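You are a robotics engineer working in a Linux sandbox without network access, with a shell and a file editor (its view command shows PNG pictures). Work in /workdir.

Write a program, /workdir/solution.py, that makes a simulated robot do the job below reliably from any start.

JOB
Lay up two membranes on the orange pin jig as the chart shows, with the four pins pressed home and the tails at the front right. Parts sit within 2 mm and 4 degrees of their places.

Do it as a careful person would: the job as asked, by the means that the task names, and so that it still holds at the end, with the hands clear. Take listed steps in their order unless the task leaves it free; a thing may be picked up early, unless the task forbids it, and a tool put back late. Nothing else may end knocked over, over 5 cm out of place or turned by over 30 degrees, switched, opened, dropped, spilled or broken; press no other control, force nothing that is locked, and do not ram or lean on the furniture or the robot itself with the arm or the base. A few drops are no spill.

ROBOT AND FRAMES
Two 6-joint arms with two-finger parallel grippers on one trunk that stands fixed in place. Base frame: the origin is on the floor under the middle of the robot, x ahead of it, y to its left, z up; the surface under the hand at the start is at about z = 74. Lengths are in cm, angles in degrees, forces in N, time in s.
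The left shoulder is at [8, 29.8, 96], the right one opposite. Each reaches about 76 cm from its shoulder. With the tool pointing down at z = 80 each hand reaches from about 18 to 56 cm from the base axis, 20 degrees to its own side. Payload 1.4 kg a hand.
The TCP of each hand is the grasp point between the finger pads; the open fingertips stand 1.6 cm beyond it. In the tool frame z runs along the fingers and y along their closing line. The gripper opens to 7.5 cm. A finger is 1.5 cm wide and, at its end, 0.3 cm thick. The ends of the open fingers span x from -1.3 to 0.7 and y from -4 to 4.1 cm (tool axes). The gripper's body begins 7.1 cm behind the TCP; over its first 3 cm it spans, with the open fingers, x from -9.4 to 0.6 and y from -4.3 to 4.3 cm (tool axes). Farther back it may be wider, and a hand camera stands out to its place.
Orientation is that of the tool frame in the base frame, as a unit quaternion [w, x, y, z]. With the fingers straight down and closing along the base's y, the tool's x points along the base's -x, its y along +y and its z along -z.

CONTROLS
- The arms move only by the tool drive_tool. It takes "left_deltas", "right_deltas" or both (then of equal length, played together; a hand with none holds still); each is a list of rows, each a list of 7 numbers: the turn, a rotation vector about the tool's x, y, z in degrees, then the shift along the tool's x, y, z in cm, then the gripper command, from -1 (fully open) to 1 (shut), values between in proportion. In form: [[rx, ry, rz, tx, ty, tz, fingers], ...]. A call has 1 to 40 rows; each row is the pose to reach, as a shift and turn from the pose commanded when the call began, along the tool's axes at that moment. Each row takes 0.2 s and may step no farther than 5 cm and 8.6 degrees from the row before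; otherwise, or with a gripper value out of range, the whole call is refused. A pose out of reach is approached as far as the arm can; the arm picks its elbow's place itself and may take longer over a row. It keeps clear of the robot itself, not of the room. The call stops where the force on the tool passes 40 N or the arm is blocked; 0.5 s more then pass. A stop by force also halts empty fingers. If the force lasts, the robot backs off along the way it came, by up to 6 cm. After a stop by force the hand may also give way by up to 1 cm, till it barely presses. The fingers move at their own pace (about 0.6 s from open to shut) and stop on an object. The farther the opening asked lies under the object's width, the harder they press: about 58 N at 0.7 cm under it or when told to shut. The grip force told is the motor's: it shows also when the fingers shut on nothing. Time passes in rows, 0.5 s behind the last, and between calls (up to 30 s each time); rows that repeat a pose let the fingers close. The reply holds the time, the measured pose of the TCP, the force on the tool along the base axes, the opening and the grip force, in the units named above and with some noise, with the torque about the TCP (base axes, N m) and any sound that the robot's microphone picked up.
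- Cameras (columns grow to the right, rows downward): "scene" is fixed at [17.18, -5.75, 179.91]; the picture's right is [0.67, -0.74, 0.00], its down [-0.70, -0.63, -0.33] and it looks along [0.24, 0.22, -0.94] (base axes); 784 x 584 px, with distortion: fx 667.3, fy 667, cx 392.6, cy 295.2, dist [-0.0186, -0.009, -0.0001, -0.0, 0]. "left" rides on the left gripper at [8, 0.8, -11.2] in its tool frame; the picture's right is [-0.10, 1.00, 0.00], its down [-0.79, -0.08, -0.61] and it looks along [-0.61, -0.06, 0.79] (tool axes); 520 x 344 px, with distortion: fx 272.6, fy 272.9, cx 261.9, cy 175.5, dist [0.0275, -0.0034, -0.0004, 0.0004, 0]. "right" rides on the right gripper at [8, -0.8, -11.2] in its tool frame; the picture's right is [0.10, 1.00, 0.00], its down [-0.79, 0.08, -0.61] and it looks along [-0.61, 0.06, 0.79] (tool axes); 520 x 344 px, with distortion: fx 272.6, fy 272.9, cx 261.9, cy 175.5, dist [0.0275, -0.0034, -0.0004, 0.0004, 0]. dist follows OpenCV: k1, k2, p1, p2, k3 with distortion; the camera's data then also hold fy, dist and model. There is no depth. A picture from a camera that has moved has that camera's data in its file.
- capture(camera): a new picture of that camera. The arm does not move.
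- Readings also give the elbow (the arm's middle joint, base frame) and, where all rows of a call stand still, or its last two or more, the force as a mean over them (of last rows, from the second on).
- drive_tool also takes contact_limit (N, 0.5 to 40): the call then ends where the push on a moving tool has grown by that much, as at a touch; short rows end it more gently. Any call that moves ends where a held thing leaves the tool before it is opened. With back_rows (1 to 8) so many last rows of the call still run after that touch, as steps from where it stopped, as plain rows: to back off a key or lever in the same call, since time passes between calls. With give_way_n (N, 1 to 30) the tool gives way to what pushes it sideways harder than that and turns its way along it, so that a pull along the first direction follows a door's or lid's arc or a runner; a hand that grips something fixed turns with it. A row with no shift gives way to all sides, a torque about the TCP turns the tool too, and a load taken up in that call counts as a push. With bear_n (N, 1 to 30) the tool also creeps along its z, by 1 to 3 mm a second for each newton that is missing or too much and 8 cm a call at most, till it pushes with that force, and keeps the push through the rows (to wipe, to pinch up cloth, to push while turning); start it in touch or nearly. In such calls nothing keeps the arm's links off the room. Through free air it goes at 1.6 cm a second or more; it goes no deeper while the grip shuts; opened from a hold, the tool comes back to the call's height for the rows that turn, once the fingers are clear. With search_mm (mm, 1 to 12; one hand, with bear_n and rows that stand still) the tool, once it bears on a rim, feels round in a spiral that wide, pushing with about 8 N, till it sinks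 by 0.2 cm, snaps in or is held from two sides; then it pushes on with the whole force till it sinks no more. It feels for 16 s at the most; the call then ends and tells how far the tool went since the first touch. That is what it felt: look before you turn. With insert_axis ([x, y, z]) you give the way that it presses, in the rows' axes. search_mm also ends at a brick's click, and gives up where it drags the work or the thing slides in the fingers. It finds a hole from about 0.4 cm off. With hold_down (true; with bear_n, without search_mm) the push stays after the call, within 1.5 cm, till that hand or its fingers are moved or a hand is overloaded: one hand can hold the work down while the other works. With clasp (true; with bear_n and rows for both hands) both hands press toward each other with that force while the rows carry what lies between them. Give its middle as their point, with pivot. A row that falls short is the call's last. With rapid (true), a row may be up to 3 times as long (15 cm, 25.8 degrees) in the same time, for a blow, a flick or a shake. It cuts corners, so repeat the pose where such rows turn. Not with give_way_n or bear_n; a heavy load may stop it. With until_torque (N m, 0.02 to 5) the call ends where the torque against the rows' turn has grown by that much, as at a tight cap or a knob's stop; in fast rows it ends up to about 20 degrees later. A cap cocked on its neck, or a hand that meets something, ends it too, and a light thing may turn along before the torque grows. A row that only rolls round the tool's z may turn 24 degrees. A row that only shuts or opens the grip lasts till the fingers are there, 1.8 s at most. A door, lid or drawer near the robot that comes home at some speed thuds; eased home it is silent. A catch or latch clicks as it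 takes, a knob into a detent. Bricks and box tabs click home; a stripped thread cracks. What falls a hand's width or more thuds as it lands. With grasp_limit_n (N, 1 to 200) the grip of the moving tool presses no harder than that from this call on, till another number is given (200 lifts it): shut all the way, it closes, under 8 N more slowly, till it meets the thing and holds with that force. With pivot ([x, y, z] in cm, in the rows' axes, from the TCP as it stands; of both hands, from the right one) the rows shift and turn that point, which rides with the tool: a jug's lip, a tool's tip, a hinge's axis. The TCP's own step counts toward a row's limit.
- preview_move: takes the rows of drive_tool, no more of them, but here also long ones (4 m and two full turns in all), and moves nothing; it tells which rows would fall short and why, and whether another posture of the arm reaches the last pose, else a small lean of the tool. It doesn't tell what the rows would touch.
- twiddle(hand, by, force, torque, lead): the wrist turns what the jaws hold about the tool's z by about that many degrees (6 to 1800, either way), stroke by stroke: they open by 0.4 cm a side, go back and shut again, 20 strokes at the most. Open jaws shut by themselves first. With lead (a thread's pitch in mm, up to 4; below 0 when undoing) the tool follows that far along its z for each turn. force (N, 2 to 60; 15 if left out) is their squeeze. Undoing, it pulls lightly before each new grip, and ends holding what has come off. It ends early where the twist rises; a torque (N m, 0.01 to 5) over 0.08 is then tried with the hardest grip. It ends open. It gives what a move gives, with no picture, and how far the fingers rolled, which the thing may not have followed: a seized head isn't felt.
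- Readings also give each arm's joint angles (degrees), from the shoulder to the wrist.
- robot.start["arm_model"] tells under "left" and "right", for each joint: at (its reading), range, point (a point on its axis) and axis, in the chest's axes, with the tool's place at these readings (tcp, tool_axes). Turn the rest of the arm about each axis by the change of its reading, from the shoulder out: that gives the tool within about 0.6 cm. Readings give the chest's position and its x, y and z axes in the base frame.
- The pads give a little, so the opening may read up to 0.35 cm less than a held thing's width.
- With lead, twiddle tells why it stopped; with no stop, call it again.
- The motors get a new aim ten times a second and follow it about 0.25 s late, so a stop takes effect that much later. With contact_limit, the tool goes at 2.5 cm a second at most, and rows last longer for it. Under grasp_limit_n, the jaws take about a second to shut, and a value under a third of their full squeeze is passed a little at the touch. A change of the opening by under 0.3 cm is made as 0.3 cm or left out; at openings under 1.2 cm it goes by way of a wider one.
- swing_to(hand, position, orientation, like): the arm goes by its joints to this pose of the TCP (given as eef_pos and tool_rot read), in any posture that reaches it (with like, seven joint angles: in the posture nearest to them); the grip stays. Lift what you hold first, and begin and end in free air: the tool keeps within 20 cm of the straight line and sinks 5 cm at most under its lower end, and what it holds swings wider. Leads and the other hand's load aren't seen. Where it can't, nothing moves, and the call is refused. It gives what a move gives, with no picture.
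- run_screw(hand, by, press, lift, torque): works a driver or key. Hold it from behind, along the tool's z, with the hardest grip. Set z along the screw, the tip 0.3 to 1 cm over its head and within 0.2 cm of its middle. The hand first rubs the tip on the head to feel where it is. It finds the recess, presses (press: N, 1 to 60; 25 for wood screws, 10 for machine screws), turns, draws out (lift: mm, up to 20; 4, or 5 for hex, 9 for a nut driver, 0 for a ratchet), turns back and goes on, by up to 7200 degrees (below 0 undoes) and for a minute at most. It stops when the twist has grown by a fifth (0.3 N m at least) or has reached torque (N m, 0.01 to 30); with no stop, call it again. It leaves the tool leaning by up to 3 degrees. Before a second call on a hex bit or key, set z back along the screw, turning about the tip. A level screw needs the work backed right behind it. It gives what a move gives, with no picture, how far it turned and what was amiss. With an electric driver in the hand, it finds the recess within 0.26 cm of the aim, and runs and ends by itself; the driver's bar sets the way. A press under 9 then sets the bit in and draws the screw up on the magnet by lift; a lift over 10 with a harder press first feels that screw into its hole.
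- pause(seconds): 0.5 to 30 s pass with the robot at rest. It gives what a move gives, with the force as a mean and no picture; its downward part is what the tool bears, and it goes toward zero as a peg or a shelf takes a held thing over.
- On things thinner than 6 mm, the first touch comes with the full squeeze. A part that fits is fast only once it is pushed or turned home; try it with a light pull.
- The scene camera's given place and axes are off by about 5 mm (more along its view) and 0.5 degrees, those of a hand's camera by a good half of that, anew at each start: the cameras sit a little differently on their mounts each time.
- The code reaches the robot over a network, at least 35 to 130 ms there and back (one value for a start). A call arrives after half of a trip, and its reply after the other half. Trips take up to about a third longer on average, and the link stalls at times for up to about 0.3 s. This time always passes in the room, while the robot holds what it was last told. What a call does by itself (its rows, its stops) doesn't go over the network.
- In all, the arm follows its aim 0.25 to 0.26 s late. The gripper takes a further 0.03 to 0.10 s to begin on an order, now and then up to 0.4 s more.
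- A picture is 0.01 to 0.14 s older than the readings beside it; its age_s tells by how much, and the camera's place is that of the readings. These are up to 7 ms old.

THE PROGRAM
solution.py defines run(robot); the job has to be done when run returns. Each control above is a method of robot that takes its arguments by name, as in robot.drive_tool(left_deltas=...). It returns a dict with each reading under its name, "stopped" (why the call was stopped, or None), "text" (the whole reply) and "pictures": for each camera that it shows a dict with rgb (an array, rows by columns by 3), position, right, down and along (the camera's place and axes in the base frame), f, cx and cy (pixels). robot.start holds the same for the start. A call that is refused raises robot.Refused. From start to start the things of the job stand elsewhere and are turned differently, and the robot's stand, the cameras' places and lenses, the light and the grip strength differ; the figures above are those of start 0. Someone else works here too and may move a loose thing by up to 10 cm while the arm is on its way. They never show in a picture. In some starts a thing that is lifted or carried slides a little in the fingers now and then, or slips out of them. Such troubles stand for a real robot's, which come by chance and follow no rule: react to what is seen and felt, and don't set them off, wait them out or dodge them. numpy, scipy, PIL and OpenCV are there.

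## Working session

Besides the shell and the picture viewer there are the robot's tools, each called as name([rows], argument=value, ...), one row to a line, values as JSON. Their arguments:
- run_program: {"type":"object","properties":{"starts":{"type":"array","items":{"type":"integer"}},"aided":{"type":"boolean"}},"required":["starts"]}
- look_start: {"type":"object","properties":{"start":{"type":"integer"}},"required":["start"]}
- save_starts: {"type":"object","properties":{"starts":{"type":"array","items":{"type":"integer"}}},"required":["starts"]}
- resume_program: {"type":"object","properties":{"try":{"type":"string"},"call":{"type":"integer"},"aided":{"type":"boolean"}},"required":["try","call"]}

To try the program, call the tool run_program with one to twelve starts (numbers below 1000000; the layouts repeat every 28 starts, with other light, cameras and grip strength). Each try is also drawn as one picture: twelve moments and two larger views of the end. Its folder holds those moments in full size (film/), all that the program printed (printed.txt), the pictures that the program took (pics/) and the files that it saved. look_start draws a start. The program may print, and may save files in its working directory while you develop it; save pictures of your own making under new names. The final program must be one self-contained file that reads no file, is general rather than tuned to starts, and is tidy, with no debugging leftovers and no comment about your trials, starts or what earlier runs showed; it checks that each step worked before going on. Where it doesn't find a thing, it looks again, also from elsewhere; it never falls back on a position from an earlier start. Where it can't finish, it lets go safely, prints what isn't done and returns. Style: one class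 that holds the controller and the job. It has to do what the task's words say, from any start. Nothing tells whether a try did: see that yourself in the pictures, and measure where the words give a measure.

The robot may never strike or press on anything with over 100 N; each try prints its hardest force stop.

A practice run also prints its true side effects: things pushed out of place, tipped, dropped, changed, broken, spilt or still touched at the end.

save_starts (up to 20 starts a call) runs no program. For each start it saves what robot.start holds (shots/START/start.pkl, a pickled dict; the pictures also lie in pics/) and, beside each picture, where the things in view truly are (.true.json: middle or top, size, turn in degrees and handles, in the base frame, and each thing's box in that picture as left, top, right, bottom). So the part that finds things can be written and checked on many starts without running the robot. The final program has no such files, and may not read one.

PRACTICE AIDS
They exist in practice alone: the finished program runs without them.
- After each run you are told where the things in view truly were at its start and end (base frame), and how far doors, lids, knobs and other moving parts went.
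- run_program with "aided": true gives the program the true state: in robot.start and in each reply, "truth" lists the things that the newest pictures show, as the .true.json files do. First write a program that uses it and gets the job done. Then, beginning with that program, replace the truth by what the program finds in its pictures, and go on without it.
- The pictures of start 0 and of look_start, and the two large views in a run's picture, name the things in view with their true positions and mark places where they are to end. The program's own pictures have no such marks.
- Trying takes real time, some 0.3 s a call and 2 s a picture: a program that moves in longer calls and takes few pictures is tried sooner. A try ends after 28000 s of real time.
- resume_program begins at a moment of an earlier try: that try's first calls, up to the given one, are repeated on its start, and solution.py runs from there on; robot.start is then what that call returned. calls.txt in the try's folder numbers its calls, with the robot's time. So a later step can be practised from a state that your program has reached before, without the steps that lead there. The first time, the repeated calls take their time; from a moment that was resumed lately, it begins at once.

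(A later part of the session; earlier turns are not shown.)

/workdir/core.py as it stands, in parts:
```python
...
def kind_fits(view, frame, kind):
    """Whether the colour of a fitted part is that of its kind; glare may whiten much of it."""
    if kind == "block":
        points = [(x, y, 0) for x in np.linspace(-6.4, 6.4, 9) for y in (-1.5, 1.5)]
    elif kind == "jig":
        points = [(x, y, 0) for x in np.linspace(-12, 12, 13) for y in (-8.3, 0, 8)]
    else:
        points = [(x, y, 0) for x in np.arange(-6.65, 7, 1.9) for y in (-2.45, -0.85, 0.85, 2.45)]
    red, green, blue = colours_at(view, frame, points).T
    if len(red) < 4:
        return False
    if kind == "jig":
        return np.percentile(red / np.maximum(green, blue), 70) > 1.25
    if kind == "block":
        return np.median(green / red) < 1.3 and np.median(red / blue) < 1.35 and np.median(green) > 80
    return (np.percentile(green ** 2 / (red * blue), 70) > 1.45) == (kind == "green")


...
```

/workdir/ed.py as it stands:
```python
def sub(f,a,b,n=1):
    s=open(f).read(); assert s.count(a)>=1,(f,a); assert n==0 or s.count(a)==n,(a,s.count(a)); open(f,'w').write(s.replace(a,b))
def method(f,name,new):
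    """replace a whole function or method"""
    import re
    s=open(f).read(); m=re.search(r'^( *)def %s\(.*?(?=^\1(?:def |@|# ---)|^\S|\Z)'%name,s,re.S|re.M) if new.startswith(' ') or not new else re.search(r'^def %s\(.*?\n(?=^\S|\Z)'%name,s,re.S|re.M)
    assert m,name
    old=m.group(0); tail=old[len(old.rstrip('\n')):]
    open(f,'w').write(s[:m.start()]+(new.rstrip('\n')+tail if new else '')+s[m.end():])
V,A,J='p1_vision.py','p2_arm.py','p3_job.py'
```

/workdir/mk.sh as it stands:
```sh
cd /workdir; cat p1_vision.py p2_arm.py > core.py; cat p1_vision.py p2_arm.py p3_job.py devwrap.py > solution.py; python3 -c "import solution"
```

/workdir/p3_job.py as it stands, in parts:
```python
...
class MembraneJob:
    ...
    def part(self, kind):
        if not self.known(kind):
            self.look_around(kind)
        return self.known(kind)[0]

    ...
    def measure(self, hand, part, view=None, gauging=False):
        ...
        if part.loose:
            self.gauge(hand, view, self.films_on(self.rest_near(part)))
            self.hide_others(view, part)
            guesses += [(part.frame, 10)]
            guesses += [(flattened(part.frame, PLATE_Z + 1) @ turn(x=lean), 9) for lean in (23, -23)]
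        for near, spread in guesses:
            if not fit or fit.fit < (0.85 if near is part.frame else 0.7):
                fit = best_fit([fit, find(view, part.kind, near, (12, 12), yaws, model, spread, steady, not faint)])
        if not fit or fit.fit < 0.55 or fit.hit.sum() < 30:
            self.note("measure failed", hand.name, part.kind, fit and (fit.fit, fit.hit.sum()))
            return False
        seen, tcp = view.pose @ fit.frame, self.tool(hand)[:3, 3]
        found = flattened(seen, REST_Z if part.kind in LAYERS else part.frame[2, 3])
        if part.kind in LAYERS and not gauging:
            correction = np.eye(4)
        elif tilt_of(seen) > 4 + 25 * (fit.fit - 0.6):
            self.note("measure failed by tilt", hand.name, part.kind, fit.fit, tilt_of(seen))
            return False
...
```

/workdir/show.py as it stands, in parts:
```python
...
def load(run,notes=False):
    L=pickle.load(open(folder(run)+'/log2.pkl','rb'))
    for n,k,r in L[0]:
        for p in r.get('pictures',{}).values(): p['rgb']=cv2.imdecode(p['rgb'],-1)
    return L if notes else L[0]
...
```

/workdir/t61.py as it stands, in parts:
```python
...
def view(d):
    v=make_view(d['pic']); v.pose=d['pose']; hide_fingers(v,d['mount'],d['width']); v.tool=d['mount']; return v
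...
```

```bash
cd /workdir && cat > t74.py <<'EOF'
import pickle,numpy as np
np.set_printoptions(precision=2,suppress=True,linewidth=200)
D=pickle.load(open('col0.pkl','rb'))+pickle.load(open('col1.pkl','rb'))
def show(name,kind,f):
    v=sorted((f(*d[4].T,d[5]),d[0],d[1],d[3]) for d in D if d[2]==kind and len(d[4])>=4 and np.isfinite(f(*d[4].T,d[5])))
    a=np.array([x[0] for x in v]); print(name,len(a),np.percentile(a,[0,1,5,25,50,75,95,99,100]),'lo',[x[1:] for x in v[:3]],'hi',[x[1:] for x in v[-3:]])
show('block g/r<1.3','block',lambda r,g,b,t:np.median(g/r))
show('block r/b<1.35','block',lambda r,g,b,t:np.median(r/b))
show('block r/g','block',lambda r,g,b,t:np.median(r/g))
show('block g>80','block',lambda r,g,b,t:np.median(g))
show('jig >1.25','jig',lambda r,g,b,t:np.percentile(r/np.maximum(g,b),70))
show('jig r/b med','jig',lambda r,g,b,t:np.median(r/b))
show('jig r/g med','jig',lambda r,g,b,t:np.median(r/g))
for k in ('green','white','clear'): show(k+' 1.45',k,lambda r,g,b,t:np.percentile(g*g/r/b,70))
for k in ('green','clear'): show(k+' tint>1.13',k,lambda r,g,b,t:t)
show('white r/b','white',lambda r,g,b,t:np.median(r/b))
show('white g/r','white',lambda r,g,b,t:np.median(g/r))
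show('white b/g','white',lambda r,g,b,t:np.median(b/g))
EOF
python3 t74.py; grep -h " laid " runs/05[5-7]*/out.txt | awk '{print $3, $(NF-2), $(NF-1), $NF}' | head -5; grep -h " laid " runs/05[5-7]*/out.txt | head -12
```

```text
block g/r<1.3 306 [0.84 0.92 0.94 0.97 0.99 1.01 1.05 1.1  1.1 ] lo [('123', 'left', 18), ('123', 'left', 60), ('123', 'left', 79)] hi [('134', 'right', 35), ('134', 'right', 97), ('134', 'right', 41)]
block r/b<1.35 306 [0.9  0.91 0.98 1.03 1.07 1.13 1.21 1.24 1.35] lo [('170', 'right', 27), ('170', 'right', 12), ('170', 'right', 18)] hi [('19', 'left', 16), ('19', 'left', 37), ('123', 'left', 18)]
block r/g 306 [0.91 0.91 0.96 0.99 1.01 1.03 1.06 1.09 1.19] lo [('134', 'right', 41), ('134', 'right', 97), ('134', 'right', 35)] hi [('123', 'left', 79), ('123', 'left', 60), ('123', 'left', 18)]
block g>80 306 [109.62 138.65 162.82 192.33 212.23 232.4  257.33 259.44 259.99] lo [('20', 'left', 57), ('17', 'right', 46), ('114', 'right', 84)] hi [('129', 'left', 16), ('142', 'left', 53), ('122', 'left', 10)]
jig >1.25 357 [1.47 1.55 1.63 1.7  1.76 1.82 1.88 1.94 2.17] lo [('129', 'left', 24), ('134', 'right', 55), ('122', 'left', 24)] hi [('19', 'left', 43), ('123', 'left', 103), ('123', 'left', 119)]
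jig r/b med 357 [1.84 1.94 2.03 2.2  2.33 2.47 2.67 2.8  3.06] lo [('129', 'left', 24), ('134', 'right', 55), ('129', 'left', 12)] hi [('8', 'right', 6), ('19', 'left', 43), ('123', 'left', 119)]
jig r/g med 357 [1.39 1.51 1.58 1.66 1.72 1.77 1.84 1.9  2.05] lo [('129', 'left', 24), ('129', 'left', 12), ('122', 'left', 24)] hi [('19', 'left', 43), ('8', 'right', 6), ('123', 'left', 119)]
green 1.45 256 [2.05 2.86 3.48 3.89 4.05 4.34 4.77 4.85 5.12] lo [('11', 'right', 181), ('22', 'right', 134), ('20', 'left', 200)] hi [('21', 'right', 217), ('116', 'right', 146), ('137', 'right', 356)]
white 1.45 235 [1.   1.   1.01 1.03 1.05 1.06 1.09 1.1  1.11] lo [('9', 'left', 213), ('9', 'left', 219), ('9', 'left', 192)] hi [('24', 'left', 178), ('134', 'right', 199), ('134', 'right', 201)]
clear 1.45 254 [0.98 0.98 0.99 1.01 1.03 1.05 1.08 1.13 1.2 ] lo [('127', 'right', 282), ('142', 'right', 529), ('126', 'left', 239)] hi [('53', 'left', 563), ('13', 'right', 276), ('26', 'left', 401)]
green tint>1.13 76 [1.25 1.27 1.76 2.   2.3  2.64 3.19 3.33 3.44] lo [('12', 'left', 123), ('11', 'left', 137), ('26', 'left', 143)] hi [('21', 'right', 223), ('126', 'right', 142), ('116', 'right', 150)]
clear tint>1.13 57 [0.67 0.74 1.08 1.37 1.52 1.68 1.86 1.9  1.94] lo [('53', 'left', 557), ('53', 'left', 563), ('17', 'left', 213)] hi [('114', 'right', 576), ('114', 'right', 570), ('12', 'left', 266)]
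white r/b 235 [0.86 0.89 0.93 0.99 1.02 1.08 1.13 1.19 1.2 ] lo [('170', 'right', 524), ('170', 'right', 522), ('134', 'right', 201)] hi [('19', 'left', 195), ('19', 'left', 173), ('19', 'left', 203)]
white g/r 235 [0.93 0.94 0.96 0.99 1.   1.03 1.06 1.11 1.11] lo [('14', 'left', 164), ('19', 'left', 203), ('19', 'left', 195)] hi [('134', 'right', 201), ('134', 'right', 199), ('170', 'right', 522)]
white b/g 235 [0.89 0.89 0.91 0.94 0.97 0.99 1.02 1.03 1.05] lo [('137', 'right', 404), ('137', 'right', 402), ('19', 'left', 203)] hi [('126', 'left', 166), ('170', 'right', 522), ('170', 'right', 524)]
green -0.05] 2.05 None
green -0.09] 1.76 None
white 0.01] inf None
white 0.02] inf None
clear 0.26] 1.70 None
137 laid green fit 0.94 [ 0.03 -0.06 -0.05] 2.05 None 
222 laid green fit 0.91 [ 0.09 -0.12 -0.09] 1.76 None 
248 laid white fit 0.96 [ 0.03 -0.02  0.01] inf None 
274 laid white fit 0.97 [ 0.1  -0.02  0.02] inf None 
299 laid clear fit 0.73 [ 0.32 -0.25  0.26] 1.70 None 
327 laid clear fit 0.80 [0.37 0.01 0.39] 1.62 None 
Done: both membranes are laid up.
151 laid green fit 0.97 [ 0.16 -0.21 -0.17] 1.57 None 
203 laid green fit 0.91 [ 0.13 -0.17 -0.11] 1.68 None 
227 laid white fit 0.93 [0.11 0.   0.15] inf None 
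255 laid white fit 0.94 [ 0.08 -0.09 -0.06] inf None 
281 laid clear fit 0.67 [ 0.24 -0.1   0.36] 1.67 None 
```

```bash
cd /workdir && cat > t75.py <<'EOF'
import glob,re,numpy as np
np.set_printoptions(precision=2,suppress=True,linewidth=200)
R={}
for f in sorted(glob.glob('runs/0[3-5]*/out.txt')):
    if '057_start123' in f: continue
    for l in open(f):
        m=re.match(r'(\d+) measure (left|right) (\w+) fit ([\d.]+) n (\d+) \[([^\]]*)\] tilt ([\d.]+) d \[([^\]]*)\] moved \[([^\]]*)\] (\S+)',l)
        if m: R.setdefault(m[3],[]).append((float(m[4]),int(m[5]),*map(float,m[6].split()[:2]),np.hypot(*map(float,m[9].split()[:2])),abs(float(m[10])),f[5:17],int(m[1])))
for k,v in R.items():
    a=np.array([x[:6] for x in v]); print(k,len(a))
    for j,n in enumerate('fit n outline dots moved turned'.split()): print('   ',n,np.percentile(a[:,j],[0,.2,1,5,25,50,75,95,99,99.8,100]))
    if k in('block','jig'):
        for x in v:
            if x[4]>3 or x[5]>12: print('      ',x)
EOF
python3 t75.py
```

```text
jig 12246
    fit [0.55 0.6  0.68 0.83 0.96 0.99 1.   1.   1.   1.   1.  ]
    n [ 37.    67.    89.   132.   185.   253.   329.75 419.   480.   508.51 543.  ]
    outline [0.18 0.49 0.72 0.92 1.   1.   1.   1.   1.   1.   1.  ]
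    dots [0.   0.   0.   0.   0.62 1.   1.   1.   1.   1.   1.  ]
    moved [ 0.    0.    0.    0.01  0.04  0.09  0.23  0.84  3.64  5.4  10.1 ]
    turned [  0.     0.     0.     0.     0.     0.1    0.2    0.7    9.31  19.3  179.8 ]
       (0.94, 222, 1.0, 0.9, np.float64(3.630881435684729), 15.6, '031_start2/o', 207)
       (0.95, 275, 1.0, 0.9, np.float64(3.7582575749940292), 14.6, '031_start2/o', 219)
       (0.98, 227, 0.98, 1.0, np.float64(4.218554254718079), 18.3, '031_start2/o', 238)
       (0.98, 93, 0.97, 1.0, np.float64(4.617899955607528), 15.9, '031_start2/o', 252)
       (1.0, 160, 1.0, 1.0, np.float64(3.573471701301131), 16.3, '031_start2/o', 262)
       (1.0, 142, 1.0, 1.0, np.float64(4.430553012886766), 17.3, '031_start2/o', 279)
       (0.93, 53, 1.0, 1.0, np.float64(3.7300134048016504), 17.2, '031_start2/o', 314)
       (0.98, 203, 1.0, 0.97, np.float64(4.39396176587826), 6.3, '031_start2/o', 330)
       (0.99, 161, 0.98, 1.0, np.float64(6.125136733167676), 15.0, '031_start2/o', 437)
       (0.84, 157, 0.64, 0.94, np.float64(3.3200150602068055), 0.4, '036_start9/o', 304)
       (0.96, 325, 1.0, 0.94, np.float64(4.424081825644729), 0.1, '042_start2/o', 167)
       (0.91, 211, 1.0, 0.87, np.float64(3.8641946120763637), 16.2, '042_start2/o', 321)
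       (0.94, 268, 1.0, 0.9, np.float64(3.539562119810867), 15.0, '042_start2/o', 331)
       (0.99, 170, 1.0, 0.99, np.float64(3.093622472119053), 3.0, '042_start2/o', 344)
       (0.97, 213, 1.0, 0.96, np.float64(3.72848494699925), 16.2, '042_start2/o', 355)
       (0.97, 148, 1.0, 1.0, np.float64(3.494137948049562), 14.1, '042_start2/o', 366)
       (1.0, 113, 1.0, 1.0, np.float64(3.987204534507855), 16.2, '042_start2/o', 377)
       (1.0, 226, 1.0, 0.99, np.float64(3.2140317359976396), 10.5, '042_start2/o', 417)
       (0.97, 182, 0.95, 0.99, np.float64(4.64639645316669), 14.5, '042_start2/o', 428)
       (0.92, 214, 1.0, 0.88, np.float64(5.69857877018472), 16.3, '042_start2/o', 439)
       (0.98, 188, 1.0, 1.0, np.float64(3.5813405311419353), 11.4, '042_start2/o', 453)
       (0.97, 172, 1.0, 1.0, np.float64(3.4620369726506386), 10.6, '042_start2/o', 464)
       (0.97, 197, 1.0, 0.95, np.float64(3.4555752053746422), 9.7, '042_start2/o', 476)
       (0.99, 194, 1.0, 1.0, np.float64(5.436699366343517), 1.5, '042_start2/o', 514)
       (0.95, 96, 1.0, 0.86, np.float64(3.91563532520586), 16.3, '042_start25/', 200)
       (1.0, 107, 1.0, 1.0, np.float64(4.114073407220634), 16.6, '042_start25/', 211)
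       (0.99, 213, 0.98, 1.0, np.float64(4.030446625375406), 18.8, '042_start25/', 233)
       (0.98, 142, 1.0, 1.0, np.float64(3.2819658742893716), 6.2, '042_start25/', 244)
       (0.97, 140, 1.0, 1.0, np.float64(3.77064981137204), 16.3, '042_start25/', 255)
       (1.0, 106, 1.0, 1.0, np.float64(3.8318794344290112), 17.9, '042_start25/', 266)
       (0.97, 140, 1.0, 1.0, np.float64(3.192632142919068), 3.7, '042_start25/', 301)
       (0.96, 101, 1.0, 0.89, np.float64(4.483224286158345), 19.1, '043_start25/', 168)
       (0.98, 199, 0.98, 0.99, np.float64(4.350356307246568), 19.6, '043_start25/', 178)
       (0.99, 191, 0.98, 1.0, np.float64(6.485869255543161), 22.8, '043_start25/', 189)
       (1.0, 96, 1.0, 1.0, np.float64(4.624035034469355), 19.9, '043_start25/', 200)
       (1.0, 60, 1.0, 1.0, np.float64(4.1538897433610344), 19.4, '043_start25/', 210)
       (1.0, 159, 1.0, 1.0, np.float64(4.583808460221697), 19.8, '043_start25/', 220)
       (1.0, 52, 1.0, 1.0, np.float64(4.24062495394252), 19.4, '043_start25/', 234)
       (1.0, 153, 1.0, 1.0, np.float64(3.1499365072966152), 12.9, '043_start25/', 244)
       (0.91, 226, 0.97, 0.75, np.float64(4.20523483291956), 19.0, '043_start25/', 255)
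       (1.0, 174, 1.0, 1.0, np.float64(3.0223335355317755), 10.2, '043_start25/', 266)
       (1.0, 202, 1.0, 1.0, np.float64(5.142178526655798), 8.3, '043_start25/', 287)
       (0.94, 231, 1.0, 0.91, np.float64(4.1811481676687805), 17.1, '043_start30/', 206)
       (0.93, 242, 1.0, 0.91, np.float64(3.773274440058661), 15.1, '043_start30/', 216)
       (0.98, 157, 1.0, 0.95, np.float64(5.719484242482009), 7.2, '043_start30/', 229)
       (0.97, 195, 1.0, 0.96, np.float64(4.047530111067736), 17.8, '043_start30/', 240)
       (0.98, 157, 1.0, 1.0, np.float64(3.3015148038438356), 13.9, '043_start30/', 251)
       (1.0, 142, 1.0, 1.0, np.float64(4.715018557757753), 18.0, '043_start30/', 262)
       (0.98, 312, 1.0, 1.0, np.float64(3.420526275297414), 17.0, '043_start30/', 275)
       (0.96, 192, 1.0, 0.97, np.float64(4.030446625375406), 18.1, '043_start30/', 285)
       (0.96, 107, 1.0, 0.93, np.float64(3.680869462504749), 15.4, '043_start30/', 297)
       (1.0, 123, 1.0, 1.0, np.float64(4.395019908942393), 19.3, '043_start30/', 308)
       (0.99, 197, 1.0, 1.0, np.float64(6.843485953810383), 3.4, '043_start30/', 359)
       (0.82, 141, 0.9, 0.0, np.float64(3.760332432112884), 0.2, '043_start30/', 436)
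       (0.98, 110, 1.0, 0.0, np.float64(3.893712881042977), 0.5, '043_start30/', 441)
       (0.91, 95, 1.0, 0.78, np.float64(4.600695599580567), 17.8, '043_start53/', 171)
       (0.98, 214, 1.0, 0.98, np.float64(4.110437932872847), 17.3, '043_start53/', 182)
       (0.99, 186, 1.0, 1.0, np.float64(4.049493795525559), 13.5, '043_start53/', 193)
       (1.0, 115, 1.0, 1.0, np.float64(4.443647150708526), 19.6, '043_start53/', 204)
       (0.97, 169, 1.0, 1.0, np.float64(3.337259354620195), 14.4, '043_start53/', 226)
       (1.0, 100, 1.0, 1.0, np.float64(4.252646234992984), 20.2, '043_start53/', 237)
       (1.0, 42, 1.0, 1.0, np.float64(4.002811511925087), 19.3, '043_start53/', 246)
       (0.96, 197, 1.0, 0.97, np.float64(3.3984849565652047), 14.5, '043_start53/', 260)
       (0.99, 105, 0.97, 1.0, np.float64(3.7806480925894173), 17.0, '043_start53/', 275)
       (0.96, 124, 1.0, 0.88, np.float64(4.237381266773148), 19.8, '043_start53/', 286)
       (0.99, 185, 0.98, 1.0, np.float64(4.217155439392767), 0.1, '043_start53/', 310)
       (0.91, 252, 0.72, 0.0, np.float64(3.030264014900352), 0.5, '045_start3/o', 266)
       (0.96, 96, 1.0, 0.89, np.float64(4.490545623863541), 18.3, '045_start53/', 289)
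       (0.98, 203, 1.0, 0.98, np.float64(4.1053745261547085), 16.9, '045_start53/', 300)
       (1.0, 186, 1.0, 1.0, np.float64(4.175547868244357), 13.9, '045_start53/', 315)
       (1.0, 109, 1.0, 1.0, np.float64(4.4704026664272645), 19.7, '045_start53/', 326)
       (0.98, 160, 1.0, 1.0, np.float64(3.863379349740328), 17.2, '045_start53/', 337)
       (1.0, 97, 1.0, 1.0, np.float64(4.1801076541160995), 18.9, '045_start53/', 349)
       (1.0, 43, 1.0, 1.0, np.float64(4.15014457579492), 19.3, '045_start53/', 359)
       (0.96, 190, 1.0, 0.97, np.float64(3.2715286946624813), 14.2, '045_start53/', 371)
       (1.0, 112, 1.0, 1.0, np.float64(3.533624201864143), 15.0, '045_start53/', 387)
       (1.0, 122, 1.0, 1.0, np.float64(4.499355509403541), 19.1, '045_start53/', 398)
       (0.99, 179, 1.0, 1.0, np.float64(3.8668462601970615), 6.8, '045_start53/', 420)
       (1.0, 234, 1.0, 1.0, np.float64(4.47007829909052), 1.1, '046_start3/o', 88)
       (0.88, 204, 1.0, 0.86, np.float64(4.599152095767218), 1.1, '047_start3/o', 82)
       (0.99, 154, 1.0, 1.0, np.float64(3.759321747336878), 5.8, '047_start6/o', 86)
       (0.58, 69, 1.0, 0.4, np.float64(1.1597413504743201), 179.8, '048_start6/o', 76)
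       (0.75, 161, 0.18, 0.96, np.float64(3.672941600406954), 0.2, '052_start11/', 139)
       (0.82, 159, 1.0, 0.73, np.float64(3.9141410296513337), 0.2, '052_start11/', 149)
       (1.0, 263, 1.0, 0.0, np.float64(8.881244282193796), 28.3, '052_start24/', 229)
       (0.99, 186, 0.98, 0.0, np.float64(4.833735615442781), 1.3, '053_start17/', 351)
       (0.97, 325, 0.96, 1.0, np.float64(7.188393422733623), 2.6, '053_start22/', 418)
       (0.93, 239, 1.0, 0.88, np.float64(3.4609247319177574), 14.2, '055_start114', 232)
       (0.98, 165, 1.0, 0.96, np.float64(5.404535132645545), 6.3, '055_start114', 245)
       (0.99, 96, 0.98, 1.0, np.float64(4.540011013202501), 18.6, '055_start114', 256)
       (1.0, 90, 1.0, 1.0, np.float64(4.291410024688855), 18.5, '055_start114', 266)
       (0.97, 126, 0.98, 1.0, np.float64(3.644077386664559), 10.3, '055_start114', 280)
       (0.99, 249, 1.0, 1.0, np.float64(3.773446700299343), 17.2, '055_start114', 293)
       (1.0, 153, 1.0, 1.0, np.float64(4.2978715662523), 19.0, '055_start114', 302)
       (0.96, 108, 1.0, 0.93, np.float64(3.5214201680572), 14.8, '055_start114', 317)
       (0.97, 194, 1.0, 1.0, np.float64(3.125251989840179), 12.9, '055_start114', 329)
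       (0.98, 108, 1.0, 1.0, np.float64(3.573583635512117), 14.1, '055_start114', 344)
       (1.0, 107, 1.0, 1.0, np.float64(4.190107397191628), 19.1, '055_start114', 355)
       (0.98, 193, 1.0, 1.0, np.float64(9.44509396459347), 5.6, '055_start114', 377)
       (0.96, 376, 1.0, 0.0, np.float64(3.0910354252256638), 8.4, '055_start114', 611)
       (0.93, 98, 1.0, 0.82, np.float64(4.430101578970848), 18.0, '055_start137', 171)
       (0.98, 205, 1.0, 0.98, np.float64(4.300569729698613), 18.6, '055_start137', 182)
       (1.0, 186, 1.0, 1.0, np.float64(3.8548281414351018), 12.8, '055_start137', 193)
       (0.98, 211, 0.98, 0.99, np.float64(4.271685849872389), 20.8, '055_start137', 204)
       (1.0, 61, 1.0, 1.0, np.float64(3.9813188769552235), 19.6, '055_start137', 216)
       (1.0, 65, 1.0, 1.0, np.float64(4.173823187438586), 19.6, '055_start137', 227)
       (0.95, 158, 0.81, 1.0, np.float64(4.488295890424338), 19.2, '055_start137', 237)
       (1.0, 60, 1.0, 1.0, np.float64(4.068734446974882), 19.2, '055_start137', 249)
       (1.0, 124, 1.0, 1.0, np.float64(4.189940333704049), 18.2, '055_start137', 262)
       (1.0, 202, 1.0, 1.0, np.float64(5.330562822066728), 8.6, '055_start137', 293)
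       (0.91, 251, 1.0, 0.83, np.float64(3.6813584449222003), 14.6, '056_start114', 256)
       (0.91, 221, 1.0, 0.83, np.float64(3.684087403957729), 15.3, '056_start114', 266)
       (0.97, 96, 1.0, 1.0, np.float64(6.672001199040659), 9.8, '056_start114', 278)
       (0.94, 253, 1.0, 0.83, np.float64(4.0424250147652705), 6.4, '056_start114', 293)
       (0.96, 107, 0.95, 1.0, np.float64(5.226939831297085), 15.7, '056_start114', 318)
       (0.95, 182, 1.0, 0.91, np.float64(5.401370196533469), 18.3, '056_start114', 334)
       (0.94, 238, 1.0, 0.88, np.float64(3.749573309057979), 15.0, '056_start114', 344)
       (0.9, 159, 0.95, 0.82, np.float64(5.569245909456684), 18.7, '056_start114', 364)
       (1.0, 110, 1.0, 1.0, np.float64(3.5913924876014316), 14.5, '056_start114', 378)
       (0.97, 142, 1.0, 0.91, np.float64(5.985465729581951), 21.4, '056_start114', 390)
       (0.9, 96, 0.97, 0.85, np.float64(3.691408945104836), 6.9, '056_start114', 401)
       (0.95, 147, 1.0, 0.97, np.float64(10.099173233487976), 8.5, '056_start114', 422)
       (0.92, 216, 0.98, 0.84, np.float64(4.0152833025827706), 17.9, '056_start142', 199)
       (0.99, 198, 1.0, 0.99, np.float64(6.764621201516016), 0.7, '056_start142', 210)
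       (0.96, 160, 1.0, 1.0, np.float64(5.717070928368827), 8.8, '056_start142', 225)
       (0.98, 208, 1.0, 0.96, np.float64(3.5383612025908264), 13.7, '056_start142', 258)
       (1.0, 185, 1.0, 1.0, np.float64(5.638794197343968), 18.8, '056_start142', 273)
       (0.99, 172, 1.0, 0.99, np.float64(5.53868215372574), 8.9, '056_start142', 285)
       (0.93, 187, 0.98, 0.9, np.float64(6.907155709841787), 20.0, '056_start142', 298)
       (0.94, 245, 1.0, 0.93, np.float64(4.04004950464719), 17.9, '056_start142', 313)
       (0.91, 115, 0.98, 0.86, np.float64(3.5128478475447813), 6.4, '056_start142', 343)
       (1.0, 122, 1.0, 1.0, np.float64(4.160432669807312), 19.6, '056_start142', 367)
       (1.0, 151, 1.0, 1.0, np.float64(9.466578051228437), 1.0, '056_start142', 388)
       (0.97, 128, 1.0, 0.92, np.float64(5.961920831409958), 20.7, '056_start165', 176)
       (0.98, 260, 1.0, 0.95, np.float64(4.003610870202048), 19.6, '056_start165', 187)
       (1.0, 258, 1.0, 1.0, np.float64(3.9247547694091662), 6.5, '056_start165', 198)
       (0.97, 113, 0.93, 1.0, np.float64(4.142716500075765), 20.3, '056_start165', 210)
       (0.99, 205, 1.0, 1.0, np.float64(5.745441671447026), 20.7, '056_start165', 221)
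       (1.0, 94, 1.0, 1.0, np.float64(5.350336438019575), 17.6, '056_start165', 230)
       (1.0, 271, 1.0, 1.0, np.float64(4.028399185780873), 20.4, '056_start165', 243)
       (0.99, 238, 1.0, 0.96, np.float64(5.501454353168806), 7.0, '056_start165', 252)
       (1.0, 156, 1.0, 1.0, np.float64(3.2002499902351382), 13.9, '056_start165', 262)
       (1.0, 247, 1.0, 1.0, np.float64(4.304880950734875), 18.9, '056_start165', 273)
       (1.0, 156, 1.0, 1.0, np.float64(3.2502461445250574), 13.6, '056_start165', 282)
       (1.0, 200, 1.0, 1.0, np.float64(3.5967346301888883), 5.6, '056_start165', 304)
       (0.92, 214, 1.0, 0.84, np.float64(4.29802280124245), 18.7, '056_start170', 239)
       (0.98, 145, 1.0, 0.98, np.float64(5.603614904684297), 6.1, '056_start170', 250)
       (0.97, 157, 1.0, 0.97, np.float64(5.739242110244175), 8.5, '056_start170', 261)
       (0.99, 203, 1.0, 0.97, np.float64(4.562148616605995), 17.2, '056_start170', 272)
       (1.0, 200, 1.0, 1.0, np.float64(3.924601890638081), 4.3, '056_start170', 283)
       (1.0, 134, 1.0, 1.0, np.float64(3.7052665221276593), 16.1, '056_start170', 294)
       (0.98, 187, 0.98, 1.0, np.float64(3.848129415703167), 11.5, '056_start170', 306)
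       (1.0, 164, 1.0, 1.0, np.float64(4.416163493350308), 19.7, '056_start170', 319)
       (0.88, 170, 1.0, 0.78, np.float64(5.030357840154117), 17.3, '056_start170', 330)
       (1.0, 154, 1.0, 1.0, np.float64(3.5066365651432996), 13.0, '056_start170', 355)
       (0.96, 103, 1.0, 1.0, np.float64(4.364263970018312), 18.4, '056_start170', 366)
       (0.98, 189, 1.0, 1.0, np.float64(5.284174486142561), 9.8, '056_start170', 403)
block 2350
    fit [0.74 0.82 0.87 0.91 0.95 0.98 1.   1.   1.   1.   1.  ]
    n [ 38.   39.7  58.   66.  103.  111.  121.  127.  128.  128.  129. ]
    outline [0.87 0.89 0.9  0.92 0.97 1.   1.   1.   1.   1.   1.  ]
    dots [0.   0.   0.   0.   0.88 0.96 1.   1.   1.   1.   1.  ]
    moved [0.   0.   0.01 0.01 0.05 0.09 0.18 0.65 1.52 2.83 3.45]
    turned [0.   0.   0.   0.   0.1  0.2  0.3  0.7  2.   3.86 4.3 ]
       (1.0, 126, 1.0, 0.0, np.float64(3.4509419004092203), 0.4, '030_start2/o', 168)
green 1164
    fit [0.56 0.69 0.71 0.8  0.92 0.99 1.   1.   1.   1.   1.  ]
    n [ 52.    66.65  80.89 132.   173.   198.   208.   228.   242.   243.   243.  ]
    outline [0.09 0.16 0.19 0.38 0.83 1.   1.   1.   1.   1.   1.  ]
    dots [0.75 0.77 0.8  0.94 1.   1.   1.   1.   1.   1.   1.  ]
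    moved [0.   0.   0.01 0.02 0.09 0.19 0.41 1.59 3.11 4.63 5.49]
    turned [  0.     0.     0.     0.     0.1    0.1    0.3    1.2    7.6   92.42 178.9 ]
clear 1198
    fit [0.55 0.56 0.69 0.81 0.91 0.98 0.99 1.   1.   1.   1.  ]
    n [ 41.    45.36  68.91 116.85 157.25 187.   202.   225.   240.03 243.   243.  ]
    outline [0.45 0.55 0.59 0.72 0.98 1.   1.   1.   1.   1.   1.  ]
    dots [0.45 0.47 0.55 0.73 0.9  0.97 0.99 1.   1.   1.   1.  ]
    moved [0.   0.   0.01 0.03 0.09 0.17 0.36 1.86 3.6  5.18 9.61]
    turned [  0.     0.     0.     0.     0.1    0.1    0.3    1.3    5.31 179.26 179.5 ]
white 1408
    fit [0.71 0.77 0.83 0.94 0.99 1.   1.   1.   1.   1.   1.  ]
    n [ 44.    75.81  76.   119.35 172.   199.   211.   230.   231.   231.   231.  ]
    outline [0.5  0.5  0.52 0.94 1.   1.   1.   1.   1.   1.   1.  ]
    dots [0.74 0.83 0.89 0.94 0.99 1.   1.   1.   1.   1.   1.  ]
    moved [0.   0.   0.01 0.02 0.08 0.17 0.39 2.2  3.78 5.28 9.36]
    turned [  0.    0.    0.    0.    0.1   0.1   0.3   2.9 179.9 180.  180. ]
```

```bash
cd /workdir && cat > e5.py <<'EOF'
from ed import *
sub(V,"np.median(red / blue) < 1.35 and","np.median(red / blue) < 1.6 and")
sub(J,'''        if not fit or fit.fit < 0.55 or fit.hit.sum() < 30:
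''','''        jump = inv(part.frame) @ view.pose @ fit.frame if fit else np.eye(4)
        astray = norm(jump[:2, 3]) > 3 or jump[0, 0] < 0
        if not fit or fit.fit < max(0.55, astray * SURE_FITS.get(part.kind, 0)) or fit.hit.sum() < 30:
''')
EOF
python3 e5.py; sed -n 1,52p p3_job.py
```

```text
# ---------------------------------------------------------------- the job

TRAVEL_Z, CARRY_Z = 81.9, 78.7          # the lowest point of an empty and of a loaded hand between places
BODY_X, BODY_Z = 16.7, 86.0             # the hands keep ahead of the trunk, or above it
FILM_SQUEEZE, PIN_SQUEEZE, FULL_SQUEEZE = 10, 25, 200
TOUCH, REST_PUSH, PIN_PUSH = 5, 18, 28
FILM_GAP, PIN_GAP, FALLEN_GAP = 7.0, 2.6, 2.0       # openings of the fingers round a film and a pin
FILM_PLAY, FILM_STOP = 1.4, 1.1         # jaws open so much wider than a film; if they miss it they stop so far in
LAG = 1.2                               # how far pushing fingertips trail the hand, whose wrist is soft
NUDGE = 4.3                             # how far the jig or a rest is pulled to bring it within reach
BUSHES = [shift(*half) @ shift(*hole) for half in HALVES[::-1] for hole in HOLES]
CLEAN_SPOTS = [shift(-1.2, y) for y in (1.3, -3, -6, 5)]            # on the jig, away from its marks and bushes
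FOOT = shift(-1.5, 0, 0.4) @ turn(y=90)                             # of a fallen pin, with z toward its point
TRIES = 12
LEANS = sorted((abs(roll) / 3 + 2 * abs(pitch), roll, pitch)        # of a film over its pins: cost, roll, pitch
               for roll in (0, 5, -5, 10, -10, 15, -15) for pitch in (0, 3, -3))
FILM_GRIPS = sorted((abs(x) / 3 + (depth < 0.8) + abs(pitch) / 10 + abs(roll) / 2, x, depth, heading, pitch, roll)
                    for x in (0, -2.5, 2.5, -5, 5) for depth in (0.55, 0.85) for heading in (0, 180)
                    for pitch in (0, 10, 20, 28, -10, -20) for roll in (0, 5, -5, 10, -10))
END_GRIPS = sorted((2 * (x > 9) + 2 * ((x > 0) != (heading > 0)) + abs(pitch) / 20 + abs(roll) / 10 + (abs(x) < 8),
                    x, 0.7, heading, pitch, roll) for x in (-8.3, -7.7, 7.7, 8.3, 11, 12) for heading in (0, 180)
                   for pitch in (0, 15, 28, -15) for roll in (0, 7, -7, 15, -15))
LOOSE_GRIPS = sorted(FILM_GRIPS + [(cost + 4, x, *rest) for cost, x, *rest in END_GRIPS if cost < 2 and x < 9])
FILM_POINTS = np.array([(x, y, 0) for x in np.linspace(-9, 9, 13) for y in (-2.8, -1.9, 0, 1.9, 2.8)])


class MembraneJob:
    """Drives both arms by what their cameras see, sets the pins and lays up the films."""

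    def __init__(self, robot):
        self.robot, self.state = robot, robot.start
        chest = np.array(robot.start["chest position"], float)
        self.hands = [SimpleNamespace(name=name, side=side, arm=arm_geometry(robot.start["arm_model"][name], chest),
                                      error=np.eye(4), gauged=False, parked=False, width=OPEN, load=None, mounts=[],
                                      watched=None)
                      for name, side in (("left", 1), ("right", -1))]
        for hand in self.hands:
            hand.mount = inv(make_view(robot.start["pictures"][hand.name]).pose) @ self.reading(hand)
            hand.lens, hand.shoulder = self.see(hand, robot.start), shift(*hand.arm.base)
        self.parts = []
        self.front, self.wall = 30.0, 42.0      # between these x there is table, with nothing tall on it
        self.sockets = list(SOCKETS)    # those that may still hold a pin
        self.lost = None                # where a pin has left the hand
        self.sides = itertools.cycle(((-35, 35), (-60, 5), (-5, 60)))       # from which to look for it
        self.pins = []                  # the bushes whose pins are home
        self.laid = [0, 0]              # how many films lie on each half
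        self.seat = None                # the block's pose in the jig's frame, while it stands there

    # ------------------------------------------------------------ moving
```

```bash
cd /workdir && cat > e6.py <<'EOF'
from ed import *
sub(J,'''TRIES = 12
''','''SURE_FITS = {"jig": 0.75, "block": 0.88}                            # asked of them far from where they were
TRIES = 12
''')
EOF
python3 e6.py; sh mk.sh; python3 chk.py 57 2>&1 | cut -c1-220 | grep -v start123 | head -60; cat mkp.sh; cat stress.py | head -60
```

```text
057_start124 287 cpu 60 pecks 10 plans 6 
057_start125 288 cpu 79 pecks 5 plans 7 208:slipped-white
057_start126 262 cpu 82 pecks 4 plans 6 
057_start127 301 cpu 71 pecks 5 plans 6 194:ease-rest 206:ease-rest
057_start128 278 cpu 90 pecks 4 plans 7 204:oor 206:oor
057_start129 271 cpu 67 pecks 6 plans 6 
057_start130 278 cpu 79 pecks 4 plans 6 
057_start131 325 cpu 125 pecks 6 plans 6 169:ease-rest 238:ease-rest
057_start132 282 cpu 110 pecks 5 plans 6 
057_start133 358 cpu 80 pecks 6 plans 6 140:ease-rest 151:ease-rest 164:ease-jig 250:ease-rest 261:ease-rest
057_start134 267 cpu 58 pecks 4 plans 6 
cd /workdir; sh mks.sh '("pin",)' $1 $2 $3; echo "MembraneJob.waiting=lambda s,k:[]; MembraneJob.jig_is_turned=lambda s:False" >> solution.py; python3 -c "import solution"

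# ---- practice only: let things fall at a random point of their first carry
DROP=@KINDS@
_drive=MembraneJob.drive
def _stress(self,hand,goal=None,width=None,step=3.5,wait=0,**o):
    if not hasattr(self,'rng'):
        self.rng=np.random.default_rng(int(abs(self.robot.start['left_eef_pos'][0]*100+self.robot.start['right_eef_pos'][1]*1000))+@SEED@); self.done=set()
    ld=hand.load
    if ld and ld.kind in DROP and goal is not None and not o:
        key=(ld.kind,sum(self.laid),len(self.pins))
        if key not in self.done and not hasattr(ld,'left'): ld.left=int(self.rng.integers(@LO@,@HI@)); self.done.add(key)
        if hasattr(ld,'left'):
            path=poses_between(hand.arm,self.tool(hand),goal,step)
            if len(path)>=ld.left:
                _drive(self,hand,path[ld.left-1],None,step)
                if hand.load:
                    hand.load=None; w=self.opening(hand); _drive(self,hand,None,min(OPEN,w+1.2),wait=2); hand.load=ld
                    self.note('dropped',ld.kind,(self.tool(hand)@ld.frame)[:3,3]); _drive(self,hand,None,0,wait=3)
                    if hand.load: del ld.left
                return
            ld.left-=len(path)
    _drive(self,hand,goal,width,step,wait,**o)
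MembraneJob.drive=_stress
```

run_program(starts=[123,135,136,138,139], aided=true)

```text
start 123: the program ran to its end; ended at 340 s after 248 calls; force stops 0; side effects: none; picture: runs/058_start123/film.png
truly, at the start (base frame, cm): pin jig middle [43.5, 14.0, 74.6], turned -90.0 degrees; clear keypad film middle [28.2, 40.8, 76.0], turned -81.0 degrees; green keypad film middle [37.1, 42.3, 76.0], turned -81.0 degrees; white spacer film middle [45.7, 45.6, 76.0], turned -81.0 degrees; white spacer film middle [32.5, -10.6, 76.0], turned -116.0 degrees; clear keypad film middle [39.8, -16.3, 76.0], turned -116.0 degrees; green keypad film middle [47.9, -20.2, 76.0], turned -116.0 degrees; register pin middle [26.6, 23.0, 75.7], turned -90.0 degrees; register pin middle [26.6, 19.6, 75.7], turned -90.0 degrees; register pin middle [26.6, 16.2, 75.7], turned -90.0 degrees; register pin middle [26.6, 12.8, 75.7], turned -90.0 degrees; film rest middle [40.6, -14.6, 75.0], turned -116.0 degrees; pin block middle [26.6, 17.9, 74.6], turned -90.0 degrees; film rest middle [36.8, 44.2, 75.0], turned -81.0 degrees; lay-up chart middle [71.2, 22.9, 87.3], turned -92.0 degrees
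truly, at the end (base frame, cm): pin jig middle [43.5, 14.0, 74.6], turned -90.0 degrees; clear keypad film middle [47.8, 13.3, 75.4], turned -90.0 degrees; green keypad film middle [47.7, 13.3, 75.2], turned -90.0 degrees; white spacer film middle [39.4, 15.2, 75.3], turned -90.0 degrees; white spacer film middle [47.7, 15.2, 75.3], turned -90.0 degrees; clear keypad film middle [39.4, 13.3, 75.4], turned -90.0 degrees; green keypad film middle [39.4, 13.3, 75.2], turned -90.0 degrees; register pin middle [40.6, 7.3, 75.7], turned -116.0 degrees; register pin middle [49.0, 7.3, 75.7], turned -57.0 degrees; register pin middle [40.6, 23.1, 75.7], turned -33.0 degrees; register pin middle [49.0, 23.1, 75.7], turned -39.0 degrees; film rest middle [36.8, 44.2, 75.0], turned -81.0 degrees; pin block middle [26.7, 18.0, 74.6], turned -89.0 degrees; film rest middle [40.6, -14.6, 75.0], turned -116.0 degrees; digital scale middle [59.8, -70.0, 96.9], turned -90.0 degrees

start 135: the program ran to its end; ended at 379 s after 285 calls; force stops 0; side effects: none; picture: runs/058_start135/film.png
truly, at the start (base frame, cm): pin jig middle [48.5, 19.0, 74.6], turned -90.0 degrees; clear keypad film middle [37.9, 52.0, 76.0], turned -106.0 degrees; green keypad film middle [46.6, 49.5, 76.0], turned -106.0 degrees; white spacer film middle [55.7, 48.8, 76.0], turned -106.0 degrees; white spacer film middle [37.1, -12.6, 76.0], turned -74.0 degrees; clear keypad film middle [46.3, -11.9, 76.0], turned -74.0 degrees; green keypad film middle [54.9, -9.5, 76.0], turned -74.0 degrees; register pin middle [35.3, 16.6, 75.7], turned -98.0 degrees; register pin middle [34.8, 13.3, 75.7], turned -98.0 degrees; register pin middle [34.3, 9.9, 75.7], turned -98.0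 degrees; register pin middle [33.9, 6.5, 75.7], turned -98.0 degrees; film rest middle [47.1, 51.3, 75.0], turned -106.0 degrees; film rest middle [45.8, -10.1, 75.0], turned -74.0 degrees; digital scale middle [64.8, -65.0, 96.9], turned -90.0 degrees
truly, at the end (base frame, cm): pin jig middle [48.5, 19.0, 74.6], turned -90.0 degrees; clear keypad film middle [44.3, 18.3, 75.4], turned -90.0 degrees; green keypad film middle [44.4, 18.3, 75.2], turned -90.0 degrees; white spacer film middle [44.4, 20.2, 75.3], turned -90.0 degrees; white spacer film middle [52.7, 20.2, 75.3], turned -90.0 degrees; clear keypad film middle [52.8, 18.3, 75.4], turned -90.0 degrees; green keypad film middle [52.8, 18.3, 75.2], turned -90.0 degrees; register pin middle [54.0, 28.1, 75.7], turned -88.0 degrees; register pin middle [54.0, 12.3, 75.7], turned -102.0 degrees; register pin middle [45.6, 12.3, 75.7], turned -116.0 degrees; register pin middle [45.6, 28.1, 75.7], turned -89.0 degrees; film rest middle [47.1, 51.3, 75.0], turned -106.0 degrees; pin block middle [34.6, 11.8, 74.6], turned -98.0 degrees; film rest middle [43.6, -11.3, 75.0], turned -75.0 degrees; digital scale middle [64.8, -65.0, 96.9], turned -90.0 degrees

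start 136: the program ran to its end; ended at 380 s after 294 calls; force stops 0; side effects: none; picture: runs/058_start136/film.png
truly, at the start (base frame, cm): pin jig middle [45.8, 7.0, 74.6], turned -90.0 degrees; clear keypad film middle [31.0, 33.7, 76.0], turned -88.0 degrees; green keypad film middle [40.0, 34.0, 76.0], turned -88.0 degrees; white spacer film middle [48.9, 36.2, 76.0], turned -88.0 degrees; white spacer film middle [37.3, -19.0, 76.0], turned -114.0 degrees; clear keypad film middle [44.7, -24.4, 76.0], turned -114.0 degrees; green keypad film middle [52.9, -28.2, 76.0], turned -114.0 degrees; register pin middle [30.8, 8.1, 75.7], turned -85.0 degrees; register pin middle [31.1, 4.8, 75.7], turned -85.0 degrees; register pin middle [31.4, 1.4, 75.7], turned -85.0 degrees; register pin middle [31.6, -2.0, 75.7], turned -85.0 degrees; pin block middle [31.2, 3.1, 74.6], turned -85.0 degrees; film rest middle [39.9, 35.9, 75.0], turned -88.0 degrees; film rest middle [45.5, -22.7, 75.0], turned -114.0 degrees; lay-up chart middle [68.8, 13.6, 87.3], turned -83.0 degrees
truly, at the end (base frame, cm): pin jig middle [45.8, 7.0, 74.6], turned -90.0 degrees; clear keypad film middle [50.0, 6.2, 75.4], turned -90.0 degrees; green keypad film middle [50.0, 6.3, 75.2], turned -90.0 degrees; white spacer film middle [50.0, 8.2, 75.3], turned -90.0 degrees; white spacer film middle [41.6, 8.2, 75.3], turned -90.0 degrees; clear keypad film middle [41.6, 6.3, 75.4], turned -90.0 degrees; green keypad film middle [41.5, 6.3, 75.2], turned -90.0 degrees; register pin middle [51.3, 16.1, 75.7], turned -106.0 degrees; register pin middle [51.3, 0.3, 75.7], turned -74.0 degrees; register pin middle [42.9, 16.1, 75.7], turned -101.0 degrees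; register pin middle [42.9, 0.3, 75.7], turned -116.0 degrees; film rest middle [39.9, 35.9, 75.0], turned -88.0 degrees; film rest middle [45.5, -22.7, 75.0], turned -114.0 degrees

start 138: the program ran to its end; ended at 327 s after 259 calls; force stops 0; side effects: none; picture: runs/058_start138/film.png
truly, at the start (base frame, cm): pin jig middle [38.5, 9.0, 74.6], turned -90.0 degrees; clear keypad film middle [31.5, 35.2, 76.0], turned -74.0 degrees; green keypad film middle [40.2, 37.7, 76.0], turned -74.0 degrees; white spacer film middle [48.3, 41.9, 76.0], turned -74.0 degrees; white spacer film middle [32.8, -20.6, 76.0], turned -96.0 degrees; clear keypad film middle [41.6, -23.3, 76.0], turned -96.0 degrees; green keypad film middle [50.6, -24.2, 76.0], turned -96.0 degrees; register pin middle [23.5, 9.7, 75.7], turned -88.0 degrees; register pin middle [23.6, 6.3, 75.7], turned -88.0 degrees; register pin middle [23.7, 2.9, 75.7], turned -88.0 degrees; register pin middle [23.8, -0.5, 75.7], turned -88.0 degrees; pin block middle [23.6, 4.6, 74.6], turned -88.0 degrees; film rest middle [39.7, 39.5, 75.0], turned -74.0 degrees; film rest middle [41.8, -21.5, 75.0], turned -96.0 degrees; lay-up chart middle [66.5, 10.0, 87.3], turned -91.0 degrees
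truly, at the end (base frame, cm): pin jig middle [38.5, 9.0, 74.6], turned -90.0 degrees; clear keypad film middle [42.7, 8.3, 75.4], turned -90.0 degrees; green keypad film middle [42.7, 8.3, 75.2], turned -90.0 degrees; white spacer film middle [42.7, 10.2, 75.3], turned -90.0 degrees; white spacer film middle [34.3, 10.2, 75.3], turned -90.0 degrees; clear keypad film middle [34.3, 8.3, 75.4], turned -90.0 degrees; green keypad film middle [34.3, 8.3, 75.2], turned -90.0 degrees; register pin middle [35.6, 18.1, 75.7], turned -32.0 degrees; register pin middle [35.6, 2.3, 75.7], turned -48.0 degrees; register pin middle [44.0, 2.3, 75.7], turned -52.0 degrees; register pin middle [44.0, 18.1, 75.7], turned -30.0 degrees; film rest middle [39.7, 39.5, 75.0], turned -74.0 degrees; film rest middle [41.8, -21.5, 75.0], turned -96.0 degrees; digital scale middle [54.8, -75.0, 96.9], turned -90.0 degrees

start 139: the program ran to its end; ended at 365 s after 298 calls; force stops 0; side effects: none; picture: runs/058_start139/film.png
truly, at the start (base frame, cm): pin jig middle [48.5, 14.0, 74.6], turned -90.0 degrees; clear keypad film middle [38.8, 47.9, 76.0], turned -126.0 degrees; green keypad film middle [46.1, 42.5, 76.0], turned -126.0 degrees; white spacer film middle [54.4, 38.7, 76.0], turned -126.0 degrees; white spacer film middle [41.2, -18.4, 76.0], turned -81.0 degrees; clear keypad film middle [50.4, -18.9, 76.0], turned -81.0 degrees; green keypad film middle [59.3, -17.5, 76.0], turned -81.0 degrees; register pin middle [34.8, 12.1, 75.7], turned -107.0 degrees; register pin middle [33.8, 8.8, 75.7], turned -107.0 degrees; register pin middle [32.8, 5.6, 75.7], turned -107.0 degrees; register pin middle [31.8, 2.3, 75.7], turned -107.0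 degrees; pin block middle [33.3, 7.2, 74.6], turned -107.0 degrees; film rest middle [47.2, 44.1, 75.0], turned -126.0 degrees; film rest middle [50.1, -17.0, 75.0], turned -81.0 degrees; lay-up chart middle [74.3, 17.2, 87.3], turned -89.0 degrees
truly, at the end (base frame, cm): pin jig middle [48.5, 14.0, 74.6], turned -90.0 degrees; clear keypad film middle [52.7, 13.3, 75.4], turned -90.0 degrees; green keypad film middle [52.8, 13.3, 75.2], turned -90.0 degrees; white spacer film middle [52.8, 15.2, 75.3], turned -90.0 degrees; white spacer film middle [44.4, 15.2, 75.3], turned -90.0 degrees; clear keypad film middle [44.4, 13.2, 75.4], turned -90.0 degrees; green keypad film middle [44.4, 13.3, 75.2], turned -90.0 degrees; register pin middle [54.0, 23.1, 75.7], turned -98.0 degrees; register pin middle [54.0, 7.3, 75.7], turned -109.0 degrees; register pin middle [45.6, 7.3, 75.7], turned -123.0 degrees; register pin middle [45.6, 23.1, 75.7], turned -99.0 degrees; film rest middle [47.2, 44.1, 75.0], turned -126.0 degrees; film rest middle [48.0, -17.6, 75.0], turned -81.0 degrees
truly, parts that move: door lever turns from 0 (shut) to 40 (open) degrees: -0 at the start, -0 to -0 on the way, -0 at the end
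```

```bash
cd /workdir && cp solution.py dev_ok.py && cat > cast.py <<'EOF'

# ---- practice only: harsher cameras
_make_view=make_view
_looks={}
def make_view(picture):
    key=(round(float(picture['f']),3),round(float(picture['cx']),3))
    if key not in _looks:
        g=np.random.default_rng(int(key[0]*1000+key[1]*7000)+@SEED@)
        w=g.choice([-1,1])*0.09; t=g.choice([-1,1])*0.05
        _looks[key]=(np.exp([w,t,-w])*g.choice([0.62,1.18]),g.choice([0.01,0.65]),g.choice([0,3.5]))
        print('look',key,_looks[key])
    gain,blur,grain=_looks[key]
    rgb=cv2.GaussianBlur(np.asarray(picture['rgb'])[...,:3].astype(np.float32),(0,0),blur)*gain
    rgb=rgb+grain*np.random.default_rng(int(rgb.sum())%99991).normal(size=rgb.shape)
    return _make_view({**picture,'rgb':np.clip(rgb,0,255).astype(np.uint8)})
EOF
cat > mkc.sh <<'EOF'
cd /workdir; sh mk.sh; sed "s/@SEED@/$1/" cast.py >> solution.py; python3 -c "import solution"
EOF
sh mkc.sh 1; python3 - <<'EOF'
import json,glob
for s in ('123','135','136'):
    for c in ('left','right','scene'):
        j=json.load(open(f'/workdir/runs/058_start{s}/pics/000_{c}.json')); print(s,c,j.get('f'),j.get('cx'))
EOF
```

```text
123 left 272.6 261.9
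123 right 272.6 261.9
123 scene 767.1 392.6
135 left 272.6 261.9
135 right 272.6 261.9
135 scene 675.7 392.6
136 left 272.6 261.9
136 right 272.6 261.9
136 scene 706.4 392.6
```

```bash
cd /workdir && cat > cast.py <<'EOF'

# ---- practice only: harsher cameras
class Harsh:
    def __init__(s,robot):
        s.robot=robot; s.Refused=robot.Refused
        g=s.g=np.random.default_rng(int(robot.start['pictures']['scene']['f']*10)+@SEED@); s.looks={}
        for c in ('left','right','scene'):
            w=g.choice([-1,1])*0.09; t=g.choice([-1,1])*0.05
            s.looks[c]=(np.exp([w,t,-w])*g.choice([0.62,1.18]),g.choice([0.01,0.65]),g.choice([0,3.5]))
        open('looks.txt','w').write(str(s.looks)); s.start=s.spoil(robot.start)
    def spoil(s,r):
        for c,p in r.get('pictures',{}).items():
            gain,blur,grain=s.looks[c]
            rgb=cv2.GaussianBlur(np.asarray(p['rgb'])[...,:3].astype(np.float32),(0,0),blur)*gain
            p['rgb']=np.clip(rgb+grain*s.g.normal(size=rgb.shape),0,255).astype(np.uint8)
        return r
    def __getattr__(s,name):
        f=getattr(s.robot,name)
        return lambda **k:s.spoil(f(**k))
_run=run
def run(robot): _run(Harsh(robot))
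EOF
sh mkc.sh 1
```

```text
(no output)
```

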